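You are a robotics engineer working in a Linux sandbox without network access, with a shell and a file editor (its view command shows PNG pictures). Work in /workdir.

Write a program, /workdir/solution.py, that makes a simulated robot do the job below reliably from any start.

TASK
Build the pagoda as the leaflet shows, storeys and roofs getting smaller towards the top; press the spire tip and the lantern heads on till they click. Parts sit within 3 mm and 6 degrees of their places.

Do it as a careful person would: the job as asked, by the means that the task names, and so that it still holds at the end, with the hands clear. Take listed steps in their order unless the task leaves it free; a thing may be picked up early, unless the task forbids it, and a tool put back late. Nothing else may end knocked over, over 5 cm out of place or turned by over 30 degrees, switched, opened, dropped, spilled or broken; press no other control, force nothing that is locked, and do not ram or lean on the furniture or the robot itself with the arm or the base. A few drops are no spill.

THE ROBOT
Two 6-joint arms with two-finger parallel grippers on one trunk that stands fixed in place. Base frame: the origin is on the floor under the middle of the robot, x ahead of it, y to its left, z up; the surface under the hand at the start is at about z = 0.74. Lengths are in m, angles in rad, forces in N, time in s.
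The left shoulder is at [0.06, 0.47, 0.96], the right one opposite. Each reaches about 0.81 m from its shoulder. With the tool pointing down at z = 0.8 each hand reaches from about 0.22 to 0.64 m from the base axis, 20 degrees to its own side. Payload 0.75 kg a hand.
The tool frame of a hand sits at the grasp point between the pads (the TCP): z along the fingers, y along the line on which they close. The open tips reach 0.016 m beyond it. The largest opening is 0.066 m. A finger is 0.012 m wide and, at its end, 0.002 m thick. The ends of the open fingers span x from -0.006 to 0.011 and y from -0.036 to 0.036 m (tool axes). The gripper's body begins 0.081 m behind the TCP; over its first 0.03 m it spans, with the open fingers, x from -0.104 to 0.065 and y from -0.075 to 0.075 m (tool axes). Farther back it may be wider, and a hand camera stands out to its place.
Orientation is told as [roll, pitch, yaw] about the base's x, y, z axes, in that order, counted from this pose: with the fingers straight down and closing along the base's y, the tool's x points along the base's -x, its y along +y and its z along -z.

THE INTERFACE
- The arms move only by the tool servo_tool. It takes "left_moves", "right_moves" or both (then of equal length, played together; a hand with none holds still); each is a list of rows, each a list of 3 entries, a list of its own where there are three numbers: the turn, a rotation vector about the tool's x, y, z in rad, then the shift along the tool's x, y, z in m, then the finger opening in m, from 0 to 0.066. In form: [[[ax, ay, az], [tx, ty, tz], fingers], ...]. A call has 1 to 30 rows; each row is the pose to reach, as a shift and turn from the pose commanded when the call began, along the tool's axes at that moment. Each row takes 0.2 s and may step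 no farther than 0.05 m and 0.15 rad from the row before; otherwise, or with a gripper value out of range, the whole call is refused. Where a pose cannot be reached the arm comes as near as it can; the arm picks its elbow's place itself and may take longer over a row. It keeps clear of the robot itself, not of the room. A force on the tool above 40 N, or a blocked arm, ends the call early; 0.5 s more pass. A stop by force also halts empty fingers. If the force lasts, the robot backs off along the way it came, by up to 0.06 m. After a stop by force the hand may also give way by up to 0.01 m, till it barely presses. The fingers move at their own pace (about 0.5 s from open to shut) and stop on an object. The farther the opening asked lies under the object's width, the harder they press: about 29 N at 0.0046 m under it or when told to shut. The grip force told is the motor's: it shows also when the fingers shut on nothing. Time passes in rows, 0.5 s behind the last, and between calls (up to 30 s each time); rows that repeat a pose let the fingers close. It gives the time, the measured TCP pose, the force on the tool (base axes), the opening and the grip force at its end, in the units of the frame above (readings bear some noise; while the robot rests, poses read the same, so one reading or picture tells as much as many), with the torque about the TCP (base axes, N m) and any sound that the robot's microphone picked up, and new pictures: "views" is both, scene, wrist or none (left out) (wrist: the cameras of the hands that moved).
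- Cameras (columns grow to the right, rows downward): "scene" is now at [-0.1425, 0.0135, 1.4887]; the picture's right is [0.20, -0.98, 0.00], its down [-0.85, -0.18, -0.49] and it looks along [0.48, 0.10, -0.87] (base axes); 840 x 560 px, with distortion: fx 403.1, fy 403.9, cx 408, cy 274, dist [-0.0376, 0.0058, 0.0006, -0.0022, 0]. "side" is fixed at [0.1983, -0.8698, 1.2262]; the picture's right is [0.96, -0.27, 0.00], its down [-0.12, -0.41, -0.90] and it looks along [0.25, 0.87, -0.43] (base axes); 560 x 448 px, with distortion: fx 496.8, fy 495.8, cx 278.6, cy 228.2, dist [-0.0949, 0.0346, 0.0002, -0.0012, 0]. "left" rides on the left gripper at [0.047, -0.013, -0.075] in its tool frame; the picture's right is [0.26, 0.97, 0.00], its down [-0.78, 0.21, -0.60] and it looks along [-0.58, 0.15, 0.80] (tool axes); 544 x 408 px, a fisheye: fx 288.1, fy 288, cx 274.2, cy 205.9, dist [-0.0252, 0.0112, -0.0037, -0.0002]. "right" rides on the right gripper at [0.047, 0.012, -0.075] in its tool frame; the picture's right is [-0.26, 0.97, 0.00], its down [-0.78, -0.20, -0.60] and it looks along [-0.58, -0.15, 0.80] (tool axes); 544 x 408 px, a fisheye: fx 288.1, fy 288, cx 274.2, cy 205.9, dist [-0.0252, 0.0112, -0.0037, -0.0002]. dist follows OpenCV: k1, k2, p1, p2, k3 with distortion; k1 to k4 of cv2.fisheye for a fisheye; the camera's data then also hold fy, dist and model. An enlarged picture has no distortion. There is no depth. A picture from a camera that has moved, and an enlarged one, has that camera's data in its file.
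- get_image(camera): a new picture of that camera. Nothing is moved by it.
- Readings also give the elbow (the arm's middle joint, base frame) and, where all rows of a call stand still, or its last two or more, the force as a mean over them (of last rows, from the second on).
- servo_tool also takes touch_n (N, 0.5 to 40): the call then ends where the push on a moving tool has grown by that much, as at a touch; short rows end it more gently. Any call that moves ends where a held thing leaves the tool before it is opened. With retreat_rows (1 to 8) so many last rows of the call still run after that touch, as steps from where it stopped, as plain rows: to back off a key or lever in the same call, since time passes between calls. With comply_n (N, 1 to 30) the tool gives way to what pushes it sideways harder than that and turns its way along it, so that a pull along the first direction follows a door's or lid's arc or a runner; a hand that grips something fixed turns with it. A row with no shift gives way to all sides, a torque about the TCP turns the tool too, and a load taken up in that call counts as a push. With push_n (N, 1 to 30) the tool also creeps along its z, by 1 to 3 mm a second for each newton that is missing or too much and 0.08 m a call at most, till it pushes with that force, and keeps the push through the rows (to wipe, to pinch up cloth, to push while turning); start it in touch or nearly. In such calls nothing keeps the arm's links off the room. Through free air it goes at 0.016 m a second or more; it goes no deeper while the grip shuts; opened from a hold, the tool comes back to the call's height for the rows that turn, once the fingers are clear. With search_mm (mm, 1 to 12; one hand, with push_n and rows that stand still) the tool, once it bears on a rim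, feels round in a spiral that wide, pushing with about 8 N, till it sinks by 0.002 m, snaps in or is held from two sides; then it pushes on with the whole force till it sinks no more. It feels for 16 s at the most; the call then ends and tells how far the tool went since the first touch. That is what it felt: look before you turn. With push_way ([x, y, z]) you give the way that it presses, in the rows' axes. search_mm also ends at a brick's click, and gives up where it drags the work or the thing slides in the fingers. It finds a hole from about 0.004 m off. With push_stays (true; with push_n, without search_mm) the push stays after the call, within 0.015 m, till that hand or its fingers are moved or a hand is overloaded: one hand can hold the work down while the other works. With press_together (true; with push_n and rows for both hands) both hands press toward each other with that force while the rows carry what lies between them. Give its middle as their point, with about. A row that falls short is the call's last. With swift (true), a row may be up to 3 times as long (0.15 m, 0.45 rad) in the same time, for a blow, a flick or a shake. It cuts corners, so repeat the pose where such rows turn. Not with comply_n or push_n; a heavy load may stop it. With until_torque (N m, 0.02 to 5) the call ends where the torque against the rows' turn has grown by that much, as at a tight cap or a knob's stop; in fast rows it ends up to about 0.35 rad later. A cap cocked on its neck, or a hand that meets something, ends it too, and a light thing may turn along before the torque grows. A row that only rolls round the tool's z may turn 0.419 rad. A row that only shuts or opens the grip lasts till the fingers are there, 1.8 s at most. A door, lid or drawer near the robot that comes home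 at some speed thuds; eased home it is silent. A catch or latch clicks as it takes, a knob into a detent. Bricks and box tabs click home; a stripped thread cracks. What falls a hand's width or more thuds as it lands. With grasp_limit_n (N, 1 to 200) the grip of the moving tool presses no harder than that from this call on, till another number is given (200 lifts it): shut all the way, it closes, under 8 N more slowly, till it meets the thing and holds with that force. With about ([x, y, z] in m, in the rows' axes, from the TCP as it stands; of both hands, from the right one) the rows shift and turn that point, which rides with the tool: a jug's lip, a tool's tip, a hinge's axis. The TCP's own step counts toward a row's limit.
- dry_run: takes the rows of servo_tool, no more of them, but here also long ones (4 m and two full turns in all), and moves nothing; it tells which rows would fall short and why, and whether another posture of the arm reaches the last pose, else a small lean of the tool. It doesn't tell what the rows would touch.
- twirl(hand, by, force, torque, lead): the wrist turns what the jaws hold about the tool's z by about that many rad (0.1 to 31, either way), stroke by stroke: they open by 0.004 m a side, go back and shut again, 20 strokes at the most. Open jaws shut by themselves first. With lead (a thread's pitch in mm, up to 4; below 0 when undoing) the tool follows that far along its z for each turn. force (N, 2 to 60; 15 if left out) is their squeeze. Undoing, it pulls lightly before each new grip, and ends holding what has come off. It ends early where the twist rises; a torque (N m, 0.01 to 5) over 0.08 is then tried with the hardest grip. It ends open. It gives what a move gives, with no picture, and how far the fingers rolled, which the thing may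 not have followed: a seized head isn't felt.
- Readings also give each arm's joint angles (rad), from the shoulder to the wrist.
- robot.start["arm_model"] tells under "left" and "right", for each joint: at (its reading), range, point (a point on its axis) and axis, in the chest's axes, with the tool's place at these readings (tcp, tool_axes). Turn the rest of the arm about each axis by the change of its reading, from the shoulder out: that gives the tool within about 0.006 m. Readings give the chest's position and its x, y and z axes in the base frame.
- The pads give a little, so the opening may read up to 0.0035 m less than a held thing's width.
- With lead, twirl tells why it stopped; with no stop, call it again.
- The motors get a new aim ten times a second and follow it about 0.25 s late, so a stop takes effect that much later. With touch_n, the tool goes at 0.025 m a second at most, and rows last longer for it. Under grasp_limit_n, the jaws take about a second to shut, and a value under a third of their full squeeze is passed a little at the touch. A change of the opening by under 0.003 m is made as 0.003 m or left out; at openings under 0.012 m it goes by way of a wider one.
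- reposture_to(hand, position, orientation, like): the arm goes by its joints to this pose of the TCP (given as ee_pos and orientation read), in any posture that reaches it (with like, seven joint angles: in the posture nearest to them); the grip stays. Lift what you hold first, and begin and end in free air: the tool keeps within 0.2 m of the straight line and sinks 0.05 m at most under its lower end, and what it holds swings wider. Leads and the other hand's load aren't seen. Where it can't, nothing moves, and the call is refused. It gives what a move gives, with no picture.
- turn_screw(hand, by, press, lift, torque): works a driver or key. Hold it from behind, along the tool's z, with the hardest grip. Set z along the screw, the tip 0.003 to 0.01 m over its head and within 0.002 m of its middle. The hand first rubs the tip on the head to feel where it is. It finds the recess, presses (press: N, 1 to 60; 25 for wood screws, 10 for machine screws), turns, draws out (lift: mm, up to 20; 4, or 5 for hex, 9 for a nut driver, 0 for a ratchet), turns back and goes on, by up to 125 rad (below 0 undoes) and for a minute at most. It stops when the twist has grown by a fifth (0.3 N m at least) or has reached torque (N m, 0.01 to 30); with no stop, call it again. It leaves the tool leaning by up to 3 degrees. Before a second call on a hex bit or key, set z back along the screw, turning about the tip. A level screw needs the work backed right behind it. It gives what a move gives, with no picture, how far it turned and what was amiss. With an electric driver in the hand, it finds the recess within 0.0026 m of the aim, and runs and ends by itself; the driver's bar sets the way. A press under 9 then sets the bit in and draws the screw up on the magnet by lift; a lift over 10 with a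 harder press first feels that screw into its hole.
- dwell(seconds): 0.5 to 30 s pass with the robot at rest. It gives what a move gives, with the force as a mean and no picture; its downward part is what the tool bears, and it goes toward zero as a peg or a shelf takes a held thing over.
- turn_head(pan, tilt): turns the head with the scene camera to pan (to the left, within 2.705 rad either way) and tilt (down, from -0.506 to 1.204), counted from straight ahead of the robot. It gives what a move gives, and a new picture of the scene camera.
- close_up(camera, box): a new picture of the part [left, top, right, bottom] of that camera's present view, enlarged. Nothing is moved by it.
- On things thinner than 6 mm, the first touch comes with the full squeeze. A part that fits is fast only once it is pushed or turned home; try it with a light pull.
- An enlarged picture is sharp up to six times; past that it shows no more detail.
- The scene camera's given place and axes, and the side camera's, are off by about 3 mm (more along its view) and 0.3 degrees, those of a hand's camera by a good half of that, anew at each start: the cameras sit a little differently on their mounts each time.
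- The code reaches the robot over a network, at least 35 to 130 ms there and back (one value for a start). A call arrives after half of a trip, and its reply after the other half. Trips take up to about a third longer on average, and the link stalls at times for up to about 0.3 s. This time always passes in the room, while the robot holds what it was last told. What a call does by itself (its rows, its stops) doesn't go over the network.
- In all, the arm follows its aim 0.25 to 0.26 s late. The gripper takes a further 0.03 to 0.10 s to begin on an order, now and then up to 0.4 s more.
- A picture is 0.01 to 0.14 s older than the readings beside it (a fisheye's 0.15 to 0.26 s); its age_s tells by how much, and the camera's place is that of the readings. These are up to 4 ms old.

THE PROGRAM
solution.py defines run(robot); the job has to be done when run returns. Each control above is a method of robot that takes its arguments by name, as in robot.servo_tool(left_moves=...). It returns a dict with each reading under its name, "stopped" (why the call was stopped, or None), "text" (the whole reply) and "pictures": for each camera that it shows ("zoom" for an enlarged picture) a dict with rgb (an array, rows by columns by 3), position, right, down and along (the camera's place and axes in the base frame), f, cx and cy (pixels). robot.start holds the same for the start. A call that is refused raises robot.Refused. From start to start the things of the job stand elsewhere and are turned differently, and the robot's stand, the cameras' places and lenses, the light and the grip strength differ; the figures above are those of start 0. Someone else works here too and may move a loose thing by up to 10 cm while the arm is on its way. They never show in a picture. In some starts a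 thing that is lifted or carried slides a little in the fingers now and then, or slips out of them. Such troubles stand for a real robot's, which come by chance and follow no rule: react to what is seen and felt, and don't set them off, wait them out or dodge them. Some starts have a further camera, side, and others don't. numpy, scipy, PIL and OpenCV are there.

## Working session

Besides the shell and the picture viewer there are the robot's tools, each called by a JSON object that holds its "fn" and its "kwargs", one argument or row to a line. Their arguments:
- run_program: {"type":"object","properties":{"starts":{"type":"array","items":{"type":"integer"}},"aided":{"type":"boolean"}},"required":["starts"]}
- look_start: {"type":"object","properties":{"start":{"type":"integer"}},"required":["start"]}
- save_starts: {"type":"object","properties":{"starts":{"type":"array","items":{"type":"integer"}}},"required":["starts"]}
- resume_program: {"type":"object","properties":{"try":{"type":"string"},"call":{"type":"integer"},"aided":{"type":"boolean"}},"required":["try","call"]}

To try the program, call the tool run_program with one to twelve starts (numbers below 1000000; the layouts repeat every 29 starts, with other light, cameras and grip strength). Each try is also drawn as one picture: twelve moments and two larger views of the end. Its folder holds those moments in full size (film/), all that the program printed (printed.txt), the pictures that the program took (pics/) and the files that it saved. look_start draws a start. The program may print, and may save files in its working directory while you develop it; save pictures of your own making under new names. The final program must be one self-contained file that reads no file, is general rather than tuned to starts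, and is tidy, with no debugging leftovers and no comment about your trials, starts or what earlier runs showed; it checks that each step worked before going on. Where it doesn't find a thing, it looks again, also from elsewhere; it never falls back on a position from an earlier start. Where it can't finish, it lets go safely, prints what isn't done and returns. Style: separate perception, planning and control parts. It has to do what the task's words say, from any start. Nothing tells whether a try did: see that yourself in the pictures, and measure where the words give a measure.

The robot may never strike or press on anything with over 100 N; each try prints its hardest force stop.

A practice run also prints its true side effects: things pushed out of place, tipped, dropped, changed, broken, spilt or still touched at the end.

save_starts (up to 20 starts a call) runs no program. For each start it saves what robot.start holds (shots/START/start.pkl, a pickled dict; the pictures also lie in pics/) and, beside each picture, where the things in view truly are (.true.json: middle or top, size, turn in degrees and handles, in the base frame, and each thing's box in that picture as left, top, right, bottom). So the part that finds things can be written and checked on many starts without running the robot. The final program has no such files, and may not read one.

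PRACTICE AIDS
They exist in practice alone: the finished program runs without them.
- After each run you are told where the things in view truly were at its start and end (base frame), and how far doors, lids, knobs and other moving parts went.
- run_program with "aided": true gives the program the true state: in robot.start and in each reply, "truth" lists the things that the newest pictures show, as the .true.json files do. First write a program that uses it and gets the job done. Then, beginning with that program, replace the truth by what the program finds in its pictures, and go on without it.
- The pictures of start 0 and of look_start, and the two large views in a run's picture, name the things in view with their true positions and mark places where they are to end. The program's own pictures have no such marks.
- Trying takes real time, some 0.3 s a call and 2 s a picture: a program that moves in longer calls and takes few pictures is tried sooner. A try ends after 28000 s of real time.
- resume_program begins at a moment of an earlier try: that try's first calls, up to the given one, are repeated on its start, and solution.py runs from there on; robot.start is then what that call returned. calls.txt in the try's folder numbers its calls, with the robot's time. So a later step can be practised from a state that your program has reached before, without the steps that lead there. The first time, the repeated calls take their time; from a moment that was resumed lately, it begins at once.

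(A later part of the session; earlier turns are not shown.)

```bash
cd /workdir && cat src/s0_geometry.py src/s1_models.py
```

```text
"""Builds the model pagoda with two arms, guided by the head camera and the hand cameras.

The file has six parts: geometry, models of the kit and the robot, perception, planning, control, the job.
Lengths are in metres, except in the models, which are drawn in millimetres.
"""
import contextlib
import itertools
from dataclasses import dataclass, field

import cv2
import numpy as np
from scipy.spatial import ConvexHull
from scipy.spatial.transform import Rotation

# ======================================================================================================
# Geometry
# ======================================================================================================

MM = 1e-3
DEG = np.pi / 180
UP = np.array([0.0, 0.0, 1.0])
SIDES = ("left", "right")
SHOULDER = {"left": np.array([0.06, 0.47, 0.96]), "right": np.array([0.06, -0.47, 0.96])}
UPPER_ARM, FOREARM, HAND, CRANK = 0.30594, 0.3, 0.1997, 0.1974
JOINT_LOW = np.array([-3.05, -1.815, 0.035, -3.05, -1.83, -3.05])
JOINT_HIGH = np.array([3.05, 1.222, 3.107, 3.05, 2.2, 3.05])
TOOL_DOWN = np.diag([-1.0, 1.0, -1.0, 1.0])
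norm = np.linalg.norm


def shift(x=0.0, y=0.0, z=0.0):
    pose = np.eye(4)
    pose[:3, 3] = x, y, z
    return pose


def spin(axis, angle):
    """Rotation about axis 0, 1 or 2; an array of angles gives an array of poses."""
    pose = np.zeros(np.shape(angle) + (4, 4)) + np.eye(4)
    i, j = (axis + 1) % 3, (axis + 2) % 3
    pose[..., i, i] = pose[..., j, j] = np.cos(angle)
    pose[..., j, i], pose[..., i, j] = np.sin(angle), -np.sin(angle)
    return pose


def invert(pose):
    return np.linalg.inv(pose)


def apply(pose, points):
    return points @ np.swapaxes(pose[..., :3, :3], -1, -2) + pose[..., None, :3, 3]


def spot(pose, point):
    return pose[..., :3, :3] @ point + pose[..., :3, 3]


def twist(step):
    """The pose for a shift and a rotation vector."""
    pose = shift(*step[:3])
    pose[:3, :3] = cv2.Rodrigues(np.array(step[3:], float))[0]
    return pose


def untwist(pose):
    return np.r_[pose[:3, 3], Rotation.from_matrix(pose[:3, :3]).as_rotvec()]


def adjoint(pose):
    """Carries small steps from the axes of a pose to the axes it is given in."""
    carry = np.zeros((6, 6))
    carry[:3, :3] = carry[3:, 3:] = pose[:3, :3]
    carry[:3, 3:] = np.cross(pose[:3, 3], pose[:3, :3], axisb=0, axisc=0)
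    return carry


def spread(x, y, z, roll, pitch, yaw):
    """Covariance of a pose from standard deviations in millimetres and degrees."""
    return np.diag(np.r_[np.array([x, y, z]) * MM, np.array([roll, pitch, yaw]) * DEG] ** 2)


def links(side, q):
    """The frames behind the six joints, and the tool's."""
    waist = shift(*SHOULDER[side]) @ spin(2, q[..., 0])
    upper = waist @ spin(1, q[..., 1] + CRANK)
    elbow = upper @ shift(z=UPPER_ARM) @ spin(1, q[..., 2] - CRANK)
    roll = elbow @ spin(2, q[..., 3])
    pitch = roll @ shift(z=FOREARM) @ spin(1, q[..., 4])
    wrist = pitch @ spin(2, q[..., 5])
    return waist, upper, elbow, roll, pitch, wrist, wrist @ shift(z=HAND)


def forward(side, q):
    return links(side, q)[-1]


def inverse(side, tool):
    """Joint angles for tool poses, with elbow up and wrist bent forwards; the arm stretches if it must."""
    wrist = tool[..., :3, 3] - HAND * tool[..., :3, 2] - SHOULDER[side]
    cosine = ((wrist ** 2).sum(-1) - UPPER_ARM ** 2 - FOREARM ** 2) / (2 * UPPER_ARM * FOREARM)
    bend = np.arccos(np.clip(cosine, -1, 1))
    waist = np.arctan2(wrist[..., 1], wrist[..., 0])
    lean = (np.arctan2(norm(wrist[..., :2], axis=-1), wrist[..., 2])
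            - np.arctan2(FOREARM * np.sin(bend), UPPER_ARM + FOREARM * np.cos(bend)))
    rest = spin(1, -lean - bend) @ spin(2, -waist) @ tool
    return np.stack([waist, lean - CRANK, bend + CRANK, np.arctan2(rest[..., 1, 2], rest[..., 0, 2]),
                     np.arccos(np.clip(rest[..., 2, 2], -1, 1)),
                     np.arctan2(rest[..., 2, 1], -rest[..., 2, 0])], -1)


def arm_jacobian(side, q, point=None):
    """Motion of a point on the tool (the TCP if none is given) per joint, in the base's axes."""
    *frames, tool = links(side, q)
    axes = np.array([frame[:3, k] for frame, k in zip(frames, (2, 1, 1, 2, 1, 2))])
    levers = (tool[:3, 3] if point is None else point) - np.array([frame[:3, 3] for frame in frames])
    return np.hstack([np.cross(axes, levers), axes]).T


# ======================================================================================================
# Models of the kit and the robot (drawn in millimetres)
# ======================================================================================================

def rectangle(width, depth, z, y=0.0, x=0.0):
    return np.array([[x + a * width / 2, y + b * depth / 2, z] for a, b in ((-1, -1), (1, -1), (1, 1), (-1, 1))])


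class Shape:
    """A rigid thing: samples of its edges, cones that give outlines, and convex solids that fill it."""

    def __init__(self):
        self.points, self.tangents, self.corners = np.zeros((3, 0, 3))
        self.cones, self.solids, self.pieces = [], [], []

    def _add(self, points, tangents):
        self.points = np.vstack([self.points, points * MM])
        self.tangents = np.vstack([self.tangents, np.broadcast_to(tangents, points.shape)])

    def line(self, a, b, count=None):
        a, b = np.array(a, float), np.array(b, float)
        count = count or int(np.clip(1.3 * np.sqrt(norm(b - a)), 2, 24))
        share = 0.05 + 0.9 * (np.arange(count)[:, None] + 0.5) / count
        self._add(a + share * (b - a), (b - a) / norm(b - a))

    def loop(self, corners):
        for a, b in zip(corners, np.roll(corners, -1, 0)):
            self.line(a, b)

    def circle(self, radius, z, x=0.0, y=0.0):
        angle = np.linspace(0, 2 * np.pi, int(10 + 2 * radius), endpoint=False)
        cos, sin = np.cos(angle), np.sin(angle)
        self._add(np.c_[x + radius * cos, y + radius * sin, z + 0 * cos], np.c_[-sin, cos, 0 * cos])
        return self

    def solid(self, *corners):
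        corners = np.vstack(corners) * MM
        self.solids.append(np.unique(ConvexHull(corners).equations.round(7), axis=0))
        self.pieces.append(corners)
        self.corners = np.vstack(self.pieces)
        return self

    def block(self, low, high):
        self.loop(low)
        self.loop(high)
        for a, b in zip(low, high):
            self.line(a, b)
        return self.solid(low, high)

    def lathe(self, *profile, rims=None, x=0.0, y=0.0):
        """A turned body from (radius, height) pairs; rims lists the pairs that are sharp edges."""
        angle = np.arange(16) * np.pi / 8
        for index, (radius, z) in enumerate(profile):
            if rims is None or index in rims:
                self.circle(radius, z, x, y)
        for low, high in zip(profile, profile[1:]):
            self.cones.append(np.r_[low, high, x, y] * MM)
            self.solid(*[np.c_[x + 0.99 * r * np.cos(angle), y + 0.99 * r * np.sin(angle), z + 0 * angle]
                         for r, z in (low, high)])
        return self

    def peg(self, z, y=0.0):
        low, neck, top = (rectangle(w, w, z + h, y) for w, h in ((23.7, 0), (23.7, 7.5), (21.3, 10)))
        self.block(low, neck).loop(top)
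        return self.solid(neck, top)

    @property
    def centre(self):
        return (self.corners.min(0) + self.corners.max(0)) / 2

    @property
    def radius(self):
        return norm(self.corners - self.centre, axis=1).max()

    def outline(self, eye):
        """Edge samples and their directions, with the outlines of round faces as seen from the eye."""
        points, tangents = [self.points], [self.tangents]
        for r0, z0, r1, z1, x, y in self.cones:
            cosine = (r0 + (r1 - r0) / (z1 - z0) * (eye[2] - z0)) / (norm(eye[:2] - [x, y]) + 1e-9)
            count = int(2 + (z1 - z0) / 0.0025)
            share = (np.arange(count)[:, None] + 0.5) / count
            for sign in (-1, 1) if abs(cosine) < 1 else ():
                angle = np.arctan2(eye[1] - y, eye[0] - x) + sign * np.arccos(cosine)
                a, b = (np.array([x + r * np.cos(angle), y + r * np.sin(angle), z]) for r, z in ((r0, z0), (r1, z1)))
                points.append(a + share * (b - a))
                tangents.append(np.tile((b - a) / norm(b - a), (count, 1)))
        return np.vstack(points), np.vstack(tangents)

    def hides(self, eye, points, grow=-0.1 * MM):
        """Which points lie behind this shape, seen from the eye."""
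        hidden = np.zeros(len(points), bool)
        for planes in self.solids:
            near = planes[:, :3] @ eye + planes[:, 3] - grow
            far = points @ planes[:, :3].T + planes[:, 3] - grow
            crossing = near / (near - far + 1e-12)
            enter = np.where(near > 0, np.where(far > 0, 2, crossing), 0).max(1)
            leave = np.where((near <= 0) & (far > 0), crossing, 1).min(1)
            hidden |= enter < leave
        return hidden

    def distance(self, points):
        """A lower bound on the distance of points from this shape; below zero inside it."""
        return np.min([(points @ planes[:, :3].T + planes[:, 3]).max(-1) for planes in self.solids], 0)


def base_shape():
    shape = Shape().block(rectangle(166, 176, 4), rectangle(166, 176, 14))
    shape.solid(rectangle(170, 180, 0), rectangle(170, 180, 4)).loop(rectangle(170, 180, 4))
    shape.block(rectangle(84, 84, 14, 25), rectangle(84, 84, 30, 25)).peg(30, 25)
    shape.loop(rectangle(32.8, 24.8, 14, -30.5))
    for x in (-62, 62):
        shape.circle(6.4, 14, x, -68)
    return shape


def stairs_shape():
    shape = Shape()
    shape.loop(rectangle(32, 24, 0))
    for sign in (-1, 1):
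        top = np.array([[16, -12, 21], [16, 12, 31], [12, 12, 31], [12, -12, 21]]) * [sign, 1, 1]
        shape.solid(top, top * [1, 1, 0]).loop(top)
        for corner in top[:2]:
            shape.line(corner, corner * [1, 1, 0])
    for step in range(4):
        y, z = 6 * step - 12, 14 + 4 * step
        shape.line([-12, y, z], [12, y, z])
        shape.line([-12, y + 6, z], [12, y + 6, z])
        shape.solid(*[rectangle(24, 12 - y, height, (12 + y) / 2) for height in (0, z)])
    return shape


def storey_shape(width):
    shape = Shape().block(rectangle(width, width, 0), rectangle(width, width, 24))
    for z in (0, 24):
        shape.loop(rectangle(24.7, 24.7, z))
    for quarter in spin(2, np.arange(4) * np.pi / 2):
        for a, b in ((0.19, 0.43), (-0.19, -0.43)):
            window = [[x * width, -width / 2, z] for x, z in ((a, 3.3), (b, 3.3), (b, 19.3), (a, 19.3))]
            for corner, following in zip(window, np.roll(window, -1, 0)):
                shape.line(spot(quarter, corner), spot(quarter, following), 3)
    return shape


def roof_shape(width, top):
    shape, along = Shape(), np.linspace(-1, 1, 11)
    eave = np.c_[along * width / 2, np.full(11, -width / 2), 12 + 4.2 * abs(along) ** 3]
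    for edge in apply(spin(2, np.arange(4) * np.pi / 2), eave):
        for a, b in zip(edge, edge[1:]):
            shape.line(a, b, 2)
    shape.solid(rectangle(width - 1, width - 1, 8), rectangle(width - 1, width - 1, 11.5), rectangle(23, 23, 21.5))
    shape.solid(rectangle(23.7, 23.7, 0), rectangle(23.7, 23.7, 8))
    if top:
        shape.lathe((11.9, 22), (11.9, 38)).circle(4.3, 38)
        return shape
    return shape.peg(22)


def tray_shape(length, width, holders=()):
    shape = Shape().solid(rectangle(length, width, 0), rectangle(length, width, 6))
    for inset, z in ((0, 0), (0, 9.6), (7, 9.6), (7, 6)):
        shape.loop(rectangle(length - inset, width - inset, z))
    for sign in (-1, 1):
        shape.solid(*[rectangle(length, 3.5, z, y=sign * (width - 3.5) / 2) for z in (6, 9.6)])
        shape.solid(*[rectangle(3.5, width, z, x=sign * (length - 3.5) / 2) for z in (6, 9.6)])
    for x, y, radius, bore, top in holders:
        shape.lathe((radius, 6), (radius, top), x=x, y=y).circle(bore, top, x, y)
    return shape


def leaflet_shape():
    shape = Shape()
    face = np.array([[x, y, z] for x, z, side in ((-74, 3, 1), (74, 260, -1)) for y in (-210 * side, 210 * side)])
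    shape.loop(face)
    return shape.solid(face, face * [1, 1, 0])


def finger_point(sign, opening, x, z, outward=0.0):
    return [x, sign * (opening / MM / 2 - 0.16 + 0.096 * (16 - z) + outward), z]


def hand_shape(opening):
    """The gripper in the tool's axes. Only the fingers have edges: they calibrate the hand camera."""
    shape = Shape()
    for sign in (-1, 1):
        toe, heel, back, front, toe_out, heel_out, back_out, front_out, eye, eye_back, eye_front = (
            finger_point(sign, opening, *where) for where in (
                (9.1, 15.5), (-0.8, 15.5), (-24, -50), (20, -40), (9.1, 15.5, 1.6), (-0.8, 15.5, 1.6),
                (-24, -50, 22), (20, -40, 20.7), (2.55, -3.6), (-15.8, -55), (13.1, -42)))
        for a, b in ((toe, heel), (heel, back), (toe, front), (toe_out, front_out), (eye, eye_back),
                     (eye, eye_front)):
            shape.line(a, b)
        shape.solid(toe, heel, back, front, toe_out, heel_out, back_out, front_out)
        shape.solid(*[finger_point(sign, opening, x, z, outward) for outward in (0, 22) for x, z in (
            (20, -41), (29, -50), (30, -58), (22, -82), (-18, -82), (-26, -55))])
    shape.solid(rectangle(60, 150, -82), rectangle(70, 150, -115))
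    shape.solid(rectangle(50, 46, -83, x=-80), rectangle(90, 46, -150, x=-60))
    return shape.solid(rectangle(60, 50, -115), rectangle(60, 50, -220))


def hand_probes(opening):
    """Balls (x, y, z, radius) that cover the gripper, with a safety margin that grows away from the tips."""
    balls = []
    for sign, z in itertools.product((-1, 1), (15.5, 11, 6, 0, -8, -18, -30, -42, -55, -70)):
        rise = 15.5 - max(z, -50)
        for x in np.linspace(-0.8 - 0.355 * rise, 9.1 + 0.2 * rise + 7 * (z < -45), 3):
            balls += [finger_point(sign, opening, x, z, outward) + [0.05 * rise]
                      for outward in (0, min(1.6 + 0.35 * rise, 22))]
    balls += [[x, y, -98, 22] for x in (-17, 17) for y in (-60, -30, 0, 30, 60)]
    balls += [[53, y, -83, 19] for y in (-10, 10)] + [[-80, 0, -108, 36], [-55, 0, -128, 32]]
    balls += [[0, 0, z, 42] for z in (-135, -170, -205)]
    return np.array(balls) * MM


def grips(heights, depth, quarter=0):
    """Tool poses on a part: all leans about the closing line, camera to either side, at several heights."""
    return np.array([spin(2, quarter * np.pi / 2) @ shift(z=height * MM) @ spin(1, lean * DEG) @ TOOL_DOWN
                     @ shift(-3.6 * MM, 0, (depth - 15.5) * MM)
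                     for height in heights for lean in range(-165, 181, 15)])


def resting(shape, *attitudes):
    """Poses in which the shape lies on the plane z = 0, with its centre over the origin."""
    return [shift(*-spot(pose, shape.centre)[:2], -apply(pose, shape.corners)[:, 2].min()) @ pose
            for pose in attitudes]


@dataclass(eq=False)
class Kind:
    """A type of thing. Its first `usual` rests are those it is normally found in; it is pressed on at `knob`."""
    shape: Shape
    colours: tuple
    folds: int = 1
    width: float = 0.0
    grips: np.ndarray = None
    attitudes: tuple = (np.eye(4),)
    usual: int = 1
    wobble: float = 0.2
    knob: float = 0.0
    rests: list = field(init=False)
    turns: np.ndarray = field(init=False)

    def __post_init__(self):
        self.rests = resting(self.shape, *self.attitudes)
        self.turns = spin(2, np.arange(self.folds) * 2 * np.pi / self.folds)

    def looseness(self, rest, slide):
        """Covariance of a thing at rest whose place along the floor is known to so many millimetres."""
        carry = adjoint(invert(rest))
        return carry @ spread(slide, slide, 0.2 + 0.7 * self.wobble, self.wobble, self.wobble, 5) @ carry.T


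ROUND = 24
UPRIGHT, LYING, UPSIDE_DOWN = spin(1, np.array([0, 90, 180]) * DEG)
KINDS = {
    "base": Kind(base_shape(), ("grass", "stone")),
    "leaflet": Kind(leaflet_shape(), ("paper",)),
    "roof tray": Kind(tray_shape(340, 270), ("tray",), 2),
    "parts tray": Kind(tray_shape(320, 260, ((-115, -35, 12, 6.8, 15), (-115, 20, 12, 6.8, 15),
                                             (30, -90, 10, 4.9, 20))), ("tray",)),
    "stairs": Kind(stairs_shape(), ("stone",), 1, 0.032,
                   np.vstack([grips((19, 21), 3.5, 1), grips((19, 21), 3.5, 3)])),
    "post": Kind(Shape().lathe((6, 0), (6, 30)).lathe((3.5, 30), (3.5, 37.2), (2.5, 39), rims=(0, 2)),
                 ("stone",), ROUND, 0.012, np.vstack([grips((24,), 5), grips((23,), 2.5)]), (UPRIGHT, LYING)),
    "head": Kind(Shape().lathe((10.5, 0), (10.5, 10.7), rims=(0,)).circle(10.77, 4.9).circle(10.77, 9)
                 .lathe((12.7, 10.7), (12.7, 11.9), (2.9, 19), (2, 23)), ("stone", "gold"), ROUND, 0.025,
                 grips((8, 10, 12), 5), (UPRIGHT, spin(1, 78 * DEG), spin(1, 134 * DEG)), knob=19),
    "spire": Kind(Shape().lathe((2.8, 0), (3.95, 1.8), (3.95, 60.2), (2.8, 62), rims=(0, 3)), ("gold",), ROUND,
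                  0.0079, np.vstack([grips((28, 50), 6), grips((36,), 2.5)]), (UPRIGHT, LYING), wobble=1.5),
    "ring": Kind(Shape().lathe((11.4, 0), (11.4, 12)).circle(4.4, 0).circle(4.4, 12).circle(11.4, 5).circle(11.4, 7),
                 ("gold",), ROUND, 0.0228, grips((6.3, 8, 9.5), 3.5), (UPRIGHT, LYING)),
    "tip": Kind(Shape().lathe((8.9, 0), (8.9, 13.3), (3.4, 20.5), (0.8, 26.7), rims=(0, 1, 3)).circle(4, 0),
                ("gold",), ROUND, 0.0178, grips((8, 10), 4), (LYING, UPRIGHT), 2, knob=20.5),
}
for level in range(5):
    KINDS[f"storey {level + 1}"] = Kind(storey_shape(56 - 5 * level), ("red",), 4, (56 - 5 * level) * MM,
                                        grips((13,), 6), (UPRIGHT, LYING, UPSIDE_DOWN))
    KINDS[f"roof {level + 1}"] = Kind(roof_shape(112 - 10 * level, level == 4), ("slate",), 4, 0.0237,
                                      grips((31.5,), 6) if level == 4 else grips((27.5, 29, 30.5), 3.5), wobble=2.5)
```

```bash
cd /workdir && cat src/s2_perception.py
```

```text
# ======================================================================================================
# Perception
# ======================================================================================================

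TABLE = 0.74
# Hues as (log red/green, log green/blue) against the base's stone platform, with their tolerances.
HUES = {"stone": (0, -0.01, 0.07, 0.06), "grass": (-0.11, 0.29, 0.07, 0.09), "tray": (0.04, 0.10, 0.06, 0.05),
        "slate": (-0.04, -0.10, 0.08, 0.09), "red": (1.0, 0.55, 0.28, 0.35), "gold": (0.18, 0.8, 0.17, 0.3),
        "paper": (0, -0.05, 0.08, 0.08), "wood": (0.175, 0.172, 0.06, 0.06)}


def given_pose(picture):
    u, _, v = np.linalg.svd(np.stack([picture["right"], picture["down"], picture["along"]], 1))
    pose = shift(*picture["position"])
    pose[:3, :3] = u @ v
    return pose


def mosaic(tiles):
    """Joins enlarged pictures of one camera into one picture."""
    f = np.mean([tile["f"] for tile in tiles])
    starts = np.array([[-tile["cx"], -tile["cy"]] for tile in tiles]) * [[f / tile["f"]] for tile in tiles]
    ends = starts + [np.array(tile["rgb"].shape[1::-1]) * f / tile["f"] for tile in tiles]
    origin, size = starts.min(0), tuple(int(n) for n in ends.max(0) - starts.min(0))
    total, weight = np.zeros(size[::-1] + (3,), np.float32), np.zeros(size[::-1], np.float32)
    for tile, start in zip(tiles, starts):
        warp = np.c_[np.eye(2) * f / tile["f"], start - origin]
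        fade = np.outer(*[np.minimum(np.arange(n), np.arange(n)[::-1]) for n in tile["rgb"].shape[:2]])
        total += cv2.warpAffine((tile["rgb"] * fade[..., None]).astype(np.float32), warp, size)
        weight += cv2.warpAffine(fade.astype(np.float32), warp, size)
    return dict(tiles[0], rgb=total / (weight[..., None] + 1e-3), f=f, fy=f, cx=-origin[0], cy=-origin[1])


def lookup(image, pixels):
    pixels = pixels.astype(np.float32)
    return cv2.remap(image, pixels[..., 0], pixels[..., 1], cv2.INTER_LINEAR, borderMode=cv2.BORDER_REPLICATE)


class View:
    """A picture with its lens. All poses that meet a view are given in its camera's axes."""

    def __init__(self, camera, picture):
        self.camera, self.rgb = camera, picture["rgb"].astype(np.float32)
        self.focal = np.array([picture["f"], picture.get("fy", picture["f"])])
        self.middle = np.array([picture["cx"], picture["cy"]])
        self.dist, self.fisheye = picture.get("dist"), picture.get("model") == "fisheye"
        self.size = np.array(self.rgb.shape[1::-1])
        self.image = cv2.GaussianBlur(np.sqrt(self.rgb + 10), (0, 0), 0.7)
        self.glare = (cv2.GaussianBlur(self.rgb.min(2), (0, 0), 2) > 240).astype(np.uint8)
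        self._grain = {}

    def pixels(self, points):
        flat, depth, k = points[..., :2], np.maximum(points[..., 2:], 1e-4), self.dist
        if self.fisheye:
            off = norm(flat, axis=-1, keepdims=True) + 1e-12
            angle = np.arctan2(off, depth)
            flat = flat / off * angle * np.polyval([k[3], k[2], k[1], k[0], 1], angle ** 2)
        else:
            flat = flat / depth
            if k is not None:
                r2, skew = (flat ** 2).sum(-1, keepdims=True), np.array([k[3], k[2]])
                flat = flat * (np.polyval([k[4], k[1], k[0], 1], r2) + 2 * (flat @ skew)[..., None]) + r2 * skew
        return self.middle + self.focal * flat

    def shows(self, points, border=5):
        pixels = self.pixels(points)
        return ((pixels > border) & (pixels < self.size - border)).all(-1) & (
            points[..., 2] > 0.55 * norm(points, axis=-1))

    def grain(self, blur):
        """Edge direction as a doubled angle, scaled by how distinct the edge is, and blurred."""
        level = int(np.clip(round(np.log2(blur + 1e-9)), 0, 4))
        if not self._grain:
            gx, gy = cv2.Sobel(self.image, -1, 1, 0) / 8, cv2.Sobel(self.image, -1, 0, 1) / 8
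            xx, yy, xy = ((a * b) @ np.ones(3, np.float32) for a, b in ((gx, gx), (gy, gy), (gx, gy)))
            self._grain[0] = np.dstack([xx - yy, 2 * xy]) / (xx + yy + 0.15 ** 2)[..., None]
        if level not in self._grain:
            self._grain[level] = cv2.GaussianBlur(self._grain[0], (0, 0), 0.7 * 2 ** level)
        return self._grain[level]

    def hues(self):
        return -np.diff(np.log(cv2.GaussianBlur(self.rgb, (0, 0), 1.0) + 4), axis=2)


class Outline:
    """The visible edge samples of a shape at a pose: their pixels, normals, and motion per step of the pose."""

    def __init__(self, view, shape, pose, screens):
        eye = invert(pose)[:3, 3]
        points, tangents = shape.outline(eye)
        keep = ~shape.hides(eye, points)
        self.total = keep.sum()
        seen = apply(pose, points)
        keep &= view.shows(seen) & (lookup(view.glare, view.pixels(seen)[None])[0] == 0)
        for other, other_pose, grow in screens:
            there = invert(other_pose) @ pose
            keep[keep] = ~other.hides(spot(there, eye), apply(there, points[keep]), grow)
        keep &= norm(np.cross(seen, tangents @ pose[:3, :3].T), axis=1) > 0.15 * norm(seen, axis=1)
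        self.points, seen = points[keep], seen[keep]
        self.pixels = view.pixels(seen)
        slide = np.stack([view.pixels(seen + pose[:3, k] * 1e-5) - self.pixels for k in range(3)], -1) / 1e-5
        self.motion = np.concatenate([slide, np.cross(self.points[:, None], slide)], -1)
        along = np.einsum("nij,nj->ni", slide, tangents[keep])
        self.normals = along[:, ::-1] * [-1, 1] / norm(along, axis=1, keepdims=True)
        self.scale = view.focal[0] / norm(seen, axis=1)

    def __len__(self):
        return len(self.points)

    def support(self, view, pixels, blur):
        """How well edges of the picture run through these places of the samples, from -1 to 1."""
        x, y = self.normals.T
        return (lookup(view.grain(blur), pixels) * np.c_[x * x - y * y, 2 * x * y].astype(np.float32)).sum(-1)

    def nearby_edges(self, view, reach):
        """Offsets along the normals and strengths of the four strongest edges near each sample."""
        steps = np.arange(-reach - 1.5, reach + 1.6, 0.5)
        across = self.pixels[:, None] + steps[:, None] * self.normals[:, None]
        sideways = self.normals[:, None, ::-1] * [-1, 1]
        profile = sum(lookup(view.image, across + k * sideways) for k in (-2, -1, 0, 1, 2)) / 5
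        slope = norm(profile[:, 4:] - profile[:, :-4], axis=2) / 2
        before, here, after = slope[:, :-2], slope[:, 1:-1], slope[:, 2:]
        strength = np.where((here > before) & (here >= after), here, 0)
        offset = steps[3:-3] + 0.25 * (before - after) / np.minimum(before - 2 * here + after, -1e-6)
        best = np.argsort(-strength, 1)[:, :4]
        return np.take_along_axis(offset, best, 1), np.take_along_axis(strength, best, 1)


@dataclass
class Match:
    pose: np.ndarray
    information: np.ndarray
    support: float
    visible: float
    count: int
    surprise: float


def guesses(view, shape, pose, cov, screens, keep, count=1500):
    """The most promising poses near a pose, each with its support and its accuracy in pixels."""
    outline = Outline(view, shape, pose, screens)
    if len(outline) < 10:
        return []
    draws = np.random.default_rng(0).standard_normal((count, 6)) * np.linspace(0, 1, count)[:, None] ** 0.15
    steps = 1.3 * draws @ np.linalg.cholesky(cov + 1e-14 * np.eye(6)).T
    moved = (steps @ outline.motion.reshape(-1, 6).T).reshape(count, -1, 2)
    across = (moved * outline.normals).sum(-1)
    blur = max(1.0, 0.13 * across.std())
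    scores = outline.support(view, outline.pixels + moved, blur).mean(1) - 0.002 * (draws ** 2).sum(1)
    found = []
    while len(found) < keep and scores.max() > -1:
        best = scores.argmax()
        found.append((scores[best], pose @ twist(steps[best]), blur))
        scores[((across - across[best]) ** 2).mean(1) < (2 * blur) ** 2] = -1
    return found


def refine(view, shape, pose, prior, cov, screens, blur):
    """Pulls the shape's edges onto those of the picture, from coarse to fine."""
    stiffness = np.linalg.inv(cov + 1e-14 * np.eye(6))
    for width in (2 * blur + 1, 1.2 * blur + 0.5, 0.6 * blur + 0.5, 0.2 * blur + 0.7, 0.7):
        outline = Outline(view, shape, pose, screens)
        if len(outline) < 10:
            return None
        width = np.maximum(width, 0.1 * MM * outline.scale)
        offset, strength = outline.nearby_edges(view, np.ceil(2.5 * width.max()))
        slope = np.einsum("ni,nij->nj", outline.normals, outline.motion)
        error, step = untwist(invert(prior) @ pose), np.zeros(6)
        for _ in range(4):
            miss = offset - (slope @ step)[:, None]
            belief = strength ** 2 / (strength ** 2 + 0.06) * np.exp(-(miss / width[:, None]) ** 2 / 2)
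            weight = belief / (belief.sum(1, keepdims=True) + 0.15) / (2 * width[:, None]) ** 2
            information = slope.T @ (slope * weight.sum(1, keepdims=True))
            step += np.linalg.solve(information + stiffness,
                                    slope.T @ (weight * miss).sum(1) - stiffness @ (error + step))
        pose = pose @ twist(step)
    support = outline.support(view, (outline.pixels + outline.motion @ step)[None], 1).mean()
    return Match(pose, information, support, len(outline) / outline.total, len(outline),
                 (error + step) @ stiffness @ (error + step))


def best_match(view, shape, prior, cov, screens, tries=4):
    matches = [refine(view, shape, pose, prior, cov, screens, blur)
               for _, pose, blur in guesses(view, shape, prior, cov, screens, tries)]
    return max(filter(None, matches), key=lambda match: match.support - 0.004 * match.surprise, default=None)


class Belief:
    """A Kalman filter over a tree of poses: arms, cameras and things, each given relative to its parent.

    The six states of an arm are the errors of its joint readings; all other nodes have a small step as state.
    """

    def __init__(self):
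        self.parent, self.local, self.slot = {}, {}, {}
        self.readings, self.offsets = {}, {}
        self.cov = np.zeros((0, 0))

    def put(self, name, parent, local, cov):
        """Sets a node anew, independent of all others."""
        if name not in self.slot:
            self.slot[name] = slice(len(self.cov), len(self.cov) + 6)
            self.cov = np.pad(self.cov, (0, 6))
        self.parent[name], self.local[name], slot = parent, local, self.slot[name]
        self.cov[slot], self.cov[:, slot] = 0, 0
        self.cov[slot, slot] = cov

    def saved(self):
        return dict(self.local), {side: offsets.copy() for side, offsets in self.offsets.items()}, self.cov.copy()

    def restore(self, saved):
        self.local, self.offsets, self.cov = saved

    def read_joints(self, side, q):
        self.readings[side] = q
        self.local[f"{side} arm"] = forward(side, q + self.offsets.setdefault(side, np.zeros(6)))

    def pose(self, name):
        return np.eye(4) if name is None else self.pose(self.parent[name]) @ self.local[name]

    def _jacobian(self, name):
        if name is None:
            return np.zeros((6, len(self.cov)))
        jacobian = adjoint(invert(self.local[name])) @ self._jacobian(self.parent[name])
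        jacobian[:, self.slot[name]] = np.eye(6)
        if name.endswith(" arm"):
            side = name.split()[0]
            jacobian[:, self.slot[name]] = np.kron(np.eye(2), self.local[name][:3, :3].T) @ arm_jacobian(
                side, self.readings[side] + self.offsets[side])
        return jacobian

    def relative(self, origin, name):
        """The pose of one node in the axes of another, and how it depends on the states."""
        pose = invert(self.pose(origin)) @ self.pose(name)
        return pose, self._jacobian(name) - adjoint(invert(pose)) @ self._jacobian(origin)

    def uncertainty(self, origin, name):
        jacobian = self.relative(origin, name)[1]
        return jacobian @ self.cov @ jacobian.T

    def loosen(self, name, cov):
        self.cov[self.slot[name], self.slot[name]] += cov

    def fade(self, name, share, cov):
        """Lets a node return towards the identity, and its covariance towards cov."""
        self.local[name] = twist(share * untwist(self.local[name]))
        self.cov[self.slot[name]] *= share
        self.cov[:, self.slot[name]] *= share
        self.loosen(name, (1 - share ** 2) * cov)

    def attach(self, name, parent):
        """Hands a node over to another parent without moving it."""
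        self.local[name], jacobian = self.relative(parent, name)
        self.parent[name] = parent
        self.cov[self.slot[name]] = jacobian @ self.cov
        self.cov[:, self.slot[name]] = self.cov @ jacobian.T

    def absorb(self, jacobian, prior_cov, step, information):
        """Takes in a look at one relative pose, which moved it by step and added that information."""
        gain = self.cov @ jacobian.T @ np.linalg.inv(prior_cov)
        learnt = prior_cov - np.linalg.inv(np.linalg.inv(prior_cov) + information)
        self.cov -= gain @ learnt @ gain.T
        self.cov = (self.cov + self.cov.T) / 2
        change = gain @ step
        for name, slot in self.slot.items():
            if name.endswith(" arm"):
                side = name.split()[0]
                self.offsets[side] += change[slot]
                self.read_joints(side, self.readings[side])
            else:
                self.local[name] = self.local[name] @ twist(change[slot])

    def constrain(self, origin, name, pose, cov):
        """Takes in that a node is at this pose relative to another, within cov."""
        now, jacobian = self.relative(origin, name)
        prior_cov = jacobian @ self.cov @ jacobian.T + 1e-12 * np.eye(6)
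        step = prior_cov @ np.linalg.solve(prior_cov + cov, untwist(invert(now) @ pose))
        self.absorb(jacobian, prior_cov, step, np.linalg.inv(cov))


def likeness(hues, colours, leeway):
    """For each pixel, how much it looks like one of these materials."""
    return np.max([np.exp(-(((hues - HUES[name][:2]) / HUES[name][2:] / leeway) ** 2).sum(-1) / 2)
                   for name in colours], 0)
```

```bash
cd /workdir && cat src/s3_world.py
```

```text
FIXTURES = ("leaflet", "roof tray", "parts tray")
# Things are searched for in this order, each group among what the groups before it leave unexplained.
SEARCH_ORDER = (("base",), ("leaflet",), ("roof tray", "parts tray"), tuple(f"roof {n}" for n in range(1, 6)),
                tuple(f"storey {n}" for n in range(1, 6)), ("spire", "ring 1", "ring 2", "ring 3", "tip"),
                ("stairs", "head 1", "head 2", "post 1", "post 2"))
WORK_AREA = np.array([[0.15, -0.8], [1.0, 1.1]])
SHARP = 1.5 / MM  # pixels per metre from which small parts show well
JOINT_ERROR = np.diag((np.array([0.7, 0.7, 0.9, 1.5, 2.0, 4.5]) * DEG) ** 2)
TOOL_ERROR = spread(1.2, 1.2, 1.2, 0.3, 0.3, 0.3)
PINCH, FINGERTIPS = np.array([[3.6, 0, 11], [3.6, 0, 15.5]]) * MM
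FOREARM_SHAPE = Shape().solid(rectangle(90, 90, -30), rectangle(90, 90, 330))


def kind_of(name):
    return KINDS.get(name) or KINDS[name.rsplit(" ", 1)[0]]


class World:
    """What is known of the arms, the cameras and the things on the table, and how pictures change it."""

    def __init__(self, cameras):
        self.belief = Belief()
        self.things, self.table = set(), WORK_AREA
        self.opening, self.hands, self.last_seen_from = {}, {}, {}
        self.belief.put("scene", None, np.eye(4), spread(3, 3, 4, 0.3, 0.3, 0.3))
        for side, (tool, camera) in cameras.items():
            self.belief.put(f"{side} arm", None, tool, JOINT_ERROR)
            self.belief.put(f"{side} hand", f"{side} arm", np.eye(4), TOOL_ERROR)
            self.belief.put(side, f"{side} hand", invert(tool) @ camera, spread(1.2, 1.2, 2, 0.15, 0.15, 0.15))
            self.last_seen_from[side] = tool
        self.pose = self.belief.pose

    def read_arm(self, side, q, opening):
        self.belief.read_joints(side, q)
        if abs(opening - self.opening.get(side, -1)) > 0.2 * MM:
            self.opening[side], self.hands[side] = opening, hand_shape(opening)

    def joints(self, side):
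        return inverse(side, self.pose(f"{side} hand"))

    def age_arms(self):
        """What is known of a hand's error holds only near the posture it was learnt in."""
        for side in SIDES:
            tool = forward(side, self.belief.readings[side])
            way = untwist(invert(self.last_seen_from[side]) @ tool)
            distance = norm(way[:3]) + 0.1 * norm(way[3:])
            if distance > 0.3 * MM:
                self.belief.fade(f"{side} hand", np.exp(-(distance / 0.25) ** 2 / 2 - 0.003), TOOL_ERROR)
                self.last_seen_from[side] = tool

    def held(self, side):
        return next((name for name in self.things if self.belief.parent[name] == f"{side} hand"), None)

    def mounted(self, name):
        return name in self.things and self.belief.parent[name] == "base"

    def grasp(self, side, name, grip):
        """The fingers have closed on a part: it is now between their middles and square to them."""
        hand = f"{side} hand"
        self.belief.attach(name, hand)
        off = untwist(invert(grip @ shift(*PINCH)) @ invert(self.belief.local[name]) @ shift(*PINCH))
        centred = invert(grip @ shift(*PINCH) @ twist(off * [1, 0, 1, 0, 1, 0]) @ shift(*-PINCH))
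        self.belief.loosen(name, self.in_hand(name, 0.3, 3, 0.3, 3, 1, 3))
        self.belief.constrain(hand, name, centred, self.in_hand(name, 30, 0.25, 30, 0.7, 30, 0.5))

    def in_hand(self, name, *deviations):
        """Covariance of a held part from deviations in the tool's axes, about the fingertips."""
        carry = adjoint(invert(self.belief.local[name]) @ shift(*PINCH))
        return carry @ spread(*deviations) @ carry.T

    def on_floor(self, name, *deviations):
        """Covariance of a part from deviations in the base's axes."""
        carry = adjoint(invert(self.pose(name)) @ shift(*self.pose(name)[:3, 3]))
        return carry @ spread(*deviations) @ carry.T

    def rest_on_floor(self, name):
        """A part that was let go has sunk into its nearest rest."""
        pose, kind = self.pose(name), kind_of(name)
        rest = max(kind.rests, key=lambda each: -abs(each[2, 2] - pose[2, 2]))
        if abs(rest[2, 2]) < 0.9:
            pose = pose @ spin(2, np.arctan2(-pose[2, 1], -pose[2, 0]))
        footing = pose @ invert(rest)
        height = self.floor(footing[None, :2, 3])[0]
        self.set_down(name, shift(*footing[:2, 3], height) @ spin(2, np.arctan2(footing[1, 0], footing[0, 0])), rest)

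    def seat(self, name, support, seat):
        """A part that was let go has sunk into its seat."""
        self.belief.attach(name, "base")
        self.belief.local[name] = invert(self.pose("base")) @ self.pose(support) @ seat
        self.belief.loosen(name, spread(5, 5, 5, 5, 5, 5))
        self.belief.constrain(support, name, seat, spread(0.3, 0.3, 0.4, 0.4, 0.4, 1))
        self.belief.loosen("base", spread(0.3, 0.3, 0, 0, 0, 0.2))

    def relocate_base(self, view):
        """Searches for a base that was moved; what stands on it has gone along."""
        carried = {name for name in self.things if self.mounted(name)}
        self.things -= carried | {"base"}
        self.detect(view, ["base"])
        self.things |= carried | {"base"}

    def floor(self, places):
        """Height of the table, a tray or the base at places (x, y)."""
        points = np.c_[places, np.zeros(len(places))]
        height = np.full(len(places), TABLE)
        for name, half, y, z in (("roof tray", (170, 135), 0, 6), ("parts tray", (160, 130), 0, 6),
                                 ("base", (83, 88), 0, 14), ("base", (42, 42), 25, 30)):
            if name in self.things:
                local = apply(invert(self.pose(name)), points + TABLE * UP)[:, :2] / MM - [0, y]
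                height[(abs(local) < half).all(1)] = TABLE + z * MM
        return height

    def screens(self, view, point, radius, skip=()):
        """The shapes that may hide a ball given in the camera's axes, with their poses and margins."""
        to_camera = invert(self.pose(view.camera))
        found = [(kind_of(name).shape, to_camera @ self.pose(name), -0.8 * MM)
                 for name in sorted(self.things) if name not in skip]
        for side in SIDES:
            own = side == view.camera
            found.append((self.hands[side], to_camera @ self.pose(f"{side} hand"), (0.5 if own else 2.5) * MM))
            found += [] if own else [(FOREARM_SHAPE, to_camera @ frame, 0.0)
                                     for frame in links(side, self.joints(side))[1:3]]
        near = []
        for shape, pose, grow in found:
            centre = spot(pose, shape.centre)
            along = np.clip(centre @ point / (point @ point), 0, 1)
            if norm(centre - along * point) < shape.radius + radius:
                near.append((shape, pose, grow))
        return near

    @contextlib.contextmanager
    def imagining(self, side, tool):
        """For a moment, believes the hand to be elsewhere."""
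        real = self.belief.local[f"{side} arm"]
        self.belief.local[f"{side} arm"] = tool @ invert(self.belief.local[f"{side} hand"])
        yield
        self.belief.local[f"{side} arm"] = real

    def outline(self, view, name):
        shape, pose = kind_of(name).shape, invert(self.pose(view.camera)) @ self.pose(name)
        return Outline(view, shape, pose, self.screens(view, spot(pose, shape.centre), shape.radius, [name]))

    def calibrate(self, view):
        """Finds where a hand's camera sits, from the open fingers in its picture."""
        side = view.camera
        pose, jacobian = self.belief.relative(side, f"{side} hand")
        cov = jacobian @ self.belief.cov @ jacobian.T + spread(0.15, 0.15, 0.15, 0.03, 0.03, 0.03)
        match = best_match(view, self.hands[side], pose, cov, [])
        if match and match.support > 0.25:
            self.belief.absorb(jacobian, cov, untwist(invert(pose) @ match.pose), match.information)

    def match(self, view, name, doubt=0.0):
        """Looks for a thing near where it is believed to be; doubt widens the search.

        The thinner a thing is, the less its size in the picture is trusted to tell its distance.
        """
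        shape = kind_of(name).shape
        pose, jacobian = self.belief.relative(view.camera, name)
        depth = np.r_[spot(pose, shape.centre) @ pose[:3, :3] * 0.08 * MM / shape.corners[:, 0].max(), 0, 0, 0]
        cov = (jacobian @ self.belief.cov @ jacobian.T + spread(0.12, 0.12, 0.12, 0.1, 0.1, 0.1)
               + np.outer(depth, depth) + doubt)
        screens = self.screens(view, spot(pose, shape.centre), shape.radius, [name])
        return best_match(view, shape, pose, cov, screens), pose, jacobian, cov

    def observe(self, view, name, least=0.4, doubtful=False):
        """Updates the belief from one thing in a picture. Returns the match, or None if it isn't convincing.

        A doubtful thing may have been nudged or have slid in the fingers, so it is also looked for farther off.
        """
        self.age_arms()
        match, pose, jacobian, cov = self.match(view, name)
        if doubtful:
            parent = self.belief.parent[name] or ""
            doubt = (self.in_hand(name, 3, 0.5, 3, 2, 8, 1) if parent.endswith("hand") else
                     self.on_floor(name, 3, 3, 2, 6, 6, 2) if parent else self.on_floor(name, 4, 4, 0.3, 0.5, 0.5, 5))
            wider = self.match(view, name, doubt)
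            if wider[0] and wider[0].support > max(least, match.support + 0.08 if match else 0):
                self.belief.loosen(name, doubt)
                match, pose, jacobian, cov = wider
        if match is None or match.support < least or match.surprise > 60:
            return None
        self.belief.absorb(jacobian, cov, untwist(invert(pose) @ match.pose), match.information)
        return match

    def update(self, view, doubtful=()):
        """Observes the things that a picture should show. Returns those it shows, and those plainly missing.

        A false fit of the first thing would spoil all others, so a poor outcome is tried anew with another first.
        """
        self.age_arms()
        outlines = {name: self.outline(view, name) for name in sorted(self.things)}
        weights = {name: len(outline) * min(outline.scale.mean() / SHARP, 1) ** 3
                   for name, outline in outlines.items() if len(outline) >= 12}
        names, best = sorted(weights, key=lambda name: -weights[name]), (-np.inf, self.belief.saved(), {})
        for first in names[:4]:
            before = self.belief.saved()
            matches = {name: self.observe(view, name, doubtful=name in doubtful)
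                       for name in dict.fromkeys([first, *names])}
            quality = sum(weights[name] * match.support for name, match in matches.items() if match)
            if quality > 1.02 * best[0]:
                best = quality, self.belief.saved(), matches
            self.belief.restore(before)
            if quality > 0.7 * sum(weights.values()):
                break
        self.belief.restore(best[1])
        seen = {name for name, match in best[2].items() if match}
        return seen, {name for name in set(names) - seen if outlines[name].scale.mean() > 0.75 * SHARP
                      and len(outlines[name]) > max(25, 0.6 * outlines[name].total)}

    def suppose(self, view, name, pose):
        """Tries whether a thing that has gone stands on the base at about this pose."""
        self.belief.put(name, "base", invert(self.pose("base")) @ pose, spread(2, 2, 3, 5, 5, 3))
        if self.observe(view, name, 0.6):
            self.things.add(name)
        return name in self.things

    def set_down(self, name, footing, rest):
        """Enters a thing that rests on the floor at footing, known only roughly along the floor."""
        self.belief.put(name, None, footing @ rest, kind_of(name).looseness(rest, 8))
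        self.things.add(name)

    def floor_grid(self, view, step, height=0.0):
        """A grid of places over the table, where the picture shows them, and whether it does."""
        places = np.stack(np.meshgrid(*[np.arange(a, b, step) for a, b in self.table.T]), -1)
        points = np.c_[places.reshape(-1, 2), self.floor(places.reshape(-1, 2)) + height]
        seen = apply(invert(self.pose(view.camera)), points).reshape(*places.shape[:2], 3)
        return places, view.pixels(seen), view.shows(seen)

    def find_table(self, view):
        """The table is the largest patch of the colour that prevails in front of the robot."""
        places, pixels, shown = self.floor_grid(view, 0.005)
        hues, light = lookup(view.hues(), pixels), lookup(view.rgb, pixels).mean(-1)
        near = shown & (abs(places - [0.5, 0.15]) < [0.18, 0.55]).all(-1) & (light > 40)
        samples = hues[near][::20]
        wood = samples[(norm(samples[:, None] - samples, axis=-1) < 0.09).sum(1).argmax()]
        alike = shown & (norm(hues - wood, axis=-1) < 0.16)
        alike &= light > 0.55 * np.median(light[alike])
        labels = cv2.connectedComponents(cv2.morphologyEx(alike.astype(np.uint8), cv2.MORPH_OPEN, np.ones((3, 3))))[1]
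        top = labels == np.bincount(labels[labels > 0]).argmax()
        xs, ys = places[0, top.sum(0) > 0.1 * top.sum(0).max(), 0], places[top.sum(1) > 0.1 * top.sum(1).max(), 0, 1]
        self.table = np.array([[xs.min(), ys.min()], [xs.max(), ys.max()]])

    def colour_cast(self, view, hues, free):
        """How the hues of this picture differ from the nominal ones, judged by the bare table and trays."""
        places, pixels, shown = self.floor_grid(view, 0.01)
        shown &= lookup(free, pixels) > 0
        raised = self.floor(places[shown]) > TABLE
        casts = lookup(hues, pixels)[shown] - np.where(raised[:, None], HUES["tray"][:2], HUES["wood"][:2])
        casts = casts[::1 + len(casts) // 600]
        agreeing = norm(casts[:, None] - casts, axis=-1) < 0.07
        return casts[agreeing[agreeing.sum(1).argmax()]].mean(0) if len(casts) else np.zeros(2)

    def seeds(self, view, kind, like, free, count):
        """Places on the floor where the picture has a patch of the kind's colour that nothing known explains."""
        radius = kind.shape.radius
        height = spot(kind.rests[0], kind.shape.centre)[2]
        places, pixels, shown = self.floor_grid(view, np.clip(radius / 5, 0.003, 0.02), height)
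        if not shown.any():
            return []
        distance = np.median(norm(np.c_[places[shown], np.full(shown.sum(), TABLE)] - self.pose(view.camera)[:3, 3],
                                  axis=1))
        width = 0.4 * radius * view.focal[0] / distance
        shrink = max(1.0, width / 4)
        small = cv2.resize(np.dstack([like, free]), None, fx=1 / shrink, fy=1 / shrink, interpolation=cv2.INTER_AREA)
        near, around = (lookup(cv2.GaussianBlur(small, (0, 0), k * width / shrink), pixels / shrink) for k in (1, 3))
        score = shown * (near[..., 0] - (radius < 0.04) * near[..., 1] * around[..., 0] / (around[..., 1] + 0.01))
        places, score, found = places[score > 0.03], score[score > 0.03], []
        while len(score) and len(found) < count:
            found.append(places[score.argmax()])
            apart = norm(places - found[-1], axis=1) > 0.75 * radius
            places, score = places[apart], score[apart]
        return found

    def candidates(self, view, kind, like, seeds, rests, draws):
        """Fits of a kind at its seeds, as (score, footing, rest)."""
        shape, to_camera, found = kind.shape, invert(self.pose(view.camera)), []
        core = shape.centre + 0.7 * (shape.outline(np.array([1.0, 0, 0]))[0] - shape.centre)
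        for place in seeds:
            footing = shift(*place, self.floor(place[None])[0] if shape.radius < 0.1 else TABLE)
            screens = self.screens(view, spot(to_camera @ footing, shape.centre), 1.5 * shape.radius)
            tries = []
            for rest in rests:
                folds = kind.folds if abs(rest[2, 2]) > 0.99 else 1
                headings = 1 if kind is KINDS["leaflet"] else ROUND // folds
                cov = kind.looseness(rest, 0.24 * shape.radius / MM)
                for yaw in spin(2, np.arange(headings) * 2 * np.pi / ROUND):
                    tries += [(score, pose, blur, rest, cov) for score, pose, blur in
                              guesses(view, shape, to_camera @ footing @ yaw @ rest, cov, screens, 2, draws)]
            for _, pose, blur, rest, cov in sorted(tries, key=lambda entry: -entry[0])[:5]:
                match = refine(view, shape, pose, pose, cov, screens, blur)
                if match and match.visible > 0.4:
                    colour = lookup(like, view.pixels(apply(match.pose, core))[None]).mean()
                    score = match.support * min(1.0, 0.3 + 2 * colour) * min(1.0, 0.4 + match.visible)
                    found.append((score, invert(to_camera) @ match.pose @ invert(rest), rest))
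        return found

    def unexplained(self, view, names):
        """The pixels over the table that neither these things nor the hands fill."""
        mask = np.zeros(view.size[::-1], np.float32)

        def fill(points, value):
            points = points[view.shows(points, -view.size.max())]
            if len(points) > 2:
                cv2.fillConvexPoly(mask, cv2.convexHull(view.pixels(points).astype(np.int32)), value)

        places = self.floor_grid(view, 0.01)[0].reshape(-1, 2)
        fill(apply(invert(self.pose(view.camera)), np.c_[places, np.full(len(places), TABLE)]), 1)
        shapes = [(kind_of(name).shape, name) for name in names] + [(self.hands[s], f"{s} hand") for s in SIDES]
        for shape, node in shapes:
            for corners in shape.pieces:
                fill(apply(self.belief.relative(view.camera, node)[0], corners), 0)
        return mask

    def overlaps(self, kind, pose):
        """Whether a thing at this pose would stand inside another."""
        core = apply(pose, kind.shape.centre + 0.7 * (kind.shape.corners - kind.shape.centre))
        core = np.vstack([core, core.mean(0)])
        for name in self.things:
            other = kind_of(name)
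            if name.endswith("tray"):
                if "tray" in kind.colours and norm((self.pose(name) - pose)[:2, 3]) < 0.2:
                    return True
            elif other.shape.distance(apply(invert(self.pose(name)), core)).min() < -1.5 * MM:
                return True
        return False

    def detect_group(self, view, hues, missing, effort):
        """Enters the best fits for the missing things of one group; tells whether there was any."""
        free = self.unexplained(view, [name for name in self.things if not name.endswith("tray")
                                       and (name != "base" or effort < 2)])
        balanced, found, before = hues - self.colour_cast(view, hues, free).astype(np.float32), [], len(self.things)
        for kind in dict.fromkeys(map(kind_of, missing)):
            like = likeness(balanced, kind.colours, 1.5 if effort else 1.0).astype(np.float32) * free
            rests = kind.rests if effort == 2 else kind.rests[:kind.usual]
            count = (3 if kind.shape.radius > 0.1 else 8 + len(missing)) * (2 if effort else 1)
            seeds = self.seeds(view, kind, like, free, count)
            found += [(*entry, kind) for entry in self.candidates(view, kind, like, seeds, rests,
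                                                                  3000 if effort == 1 else 1000)]
        found.sort(key=lambda entry: -entry[0])
        least = 0.45 if effort else 0.6
        for score, footing, rest, kind in found:
            name = next((name for name in missing if kind_of(name) is kind and name not in self.things), None)
            if name and score > least and not self.overlaps(kind, footing @ rest):
                height = self.floor(footing[None, :2, 3])[0] if kind.shape.radius < 0.1 else TABLE
                yaw = np.arctan2(footing[1, 0], footing[0, 0])
                self.set_down(name, shift(*footing[:2, 3], height) @ spin(2, yaw), rest)
                self.observe(view, name, 0.2)
                least = max(least, 0.7 * score)
        return len(self.things) > before

    def detect(self, view, wanted, efforts=(0, 1)):
        """Searches a picture for things. Effort 1 takes colours less strictly; effort 2 also tries all rests."""
        hues = view.hues()
        for effort, group in itertools.product(efforts, SEARCH_ORDER):
            while missing := [name for name in group if name in wanted and name not in self.things]:
                if not self.detect_group(view, hues, missing, effort):
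                    break
```

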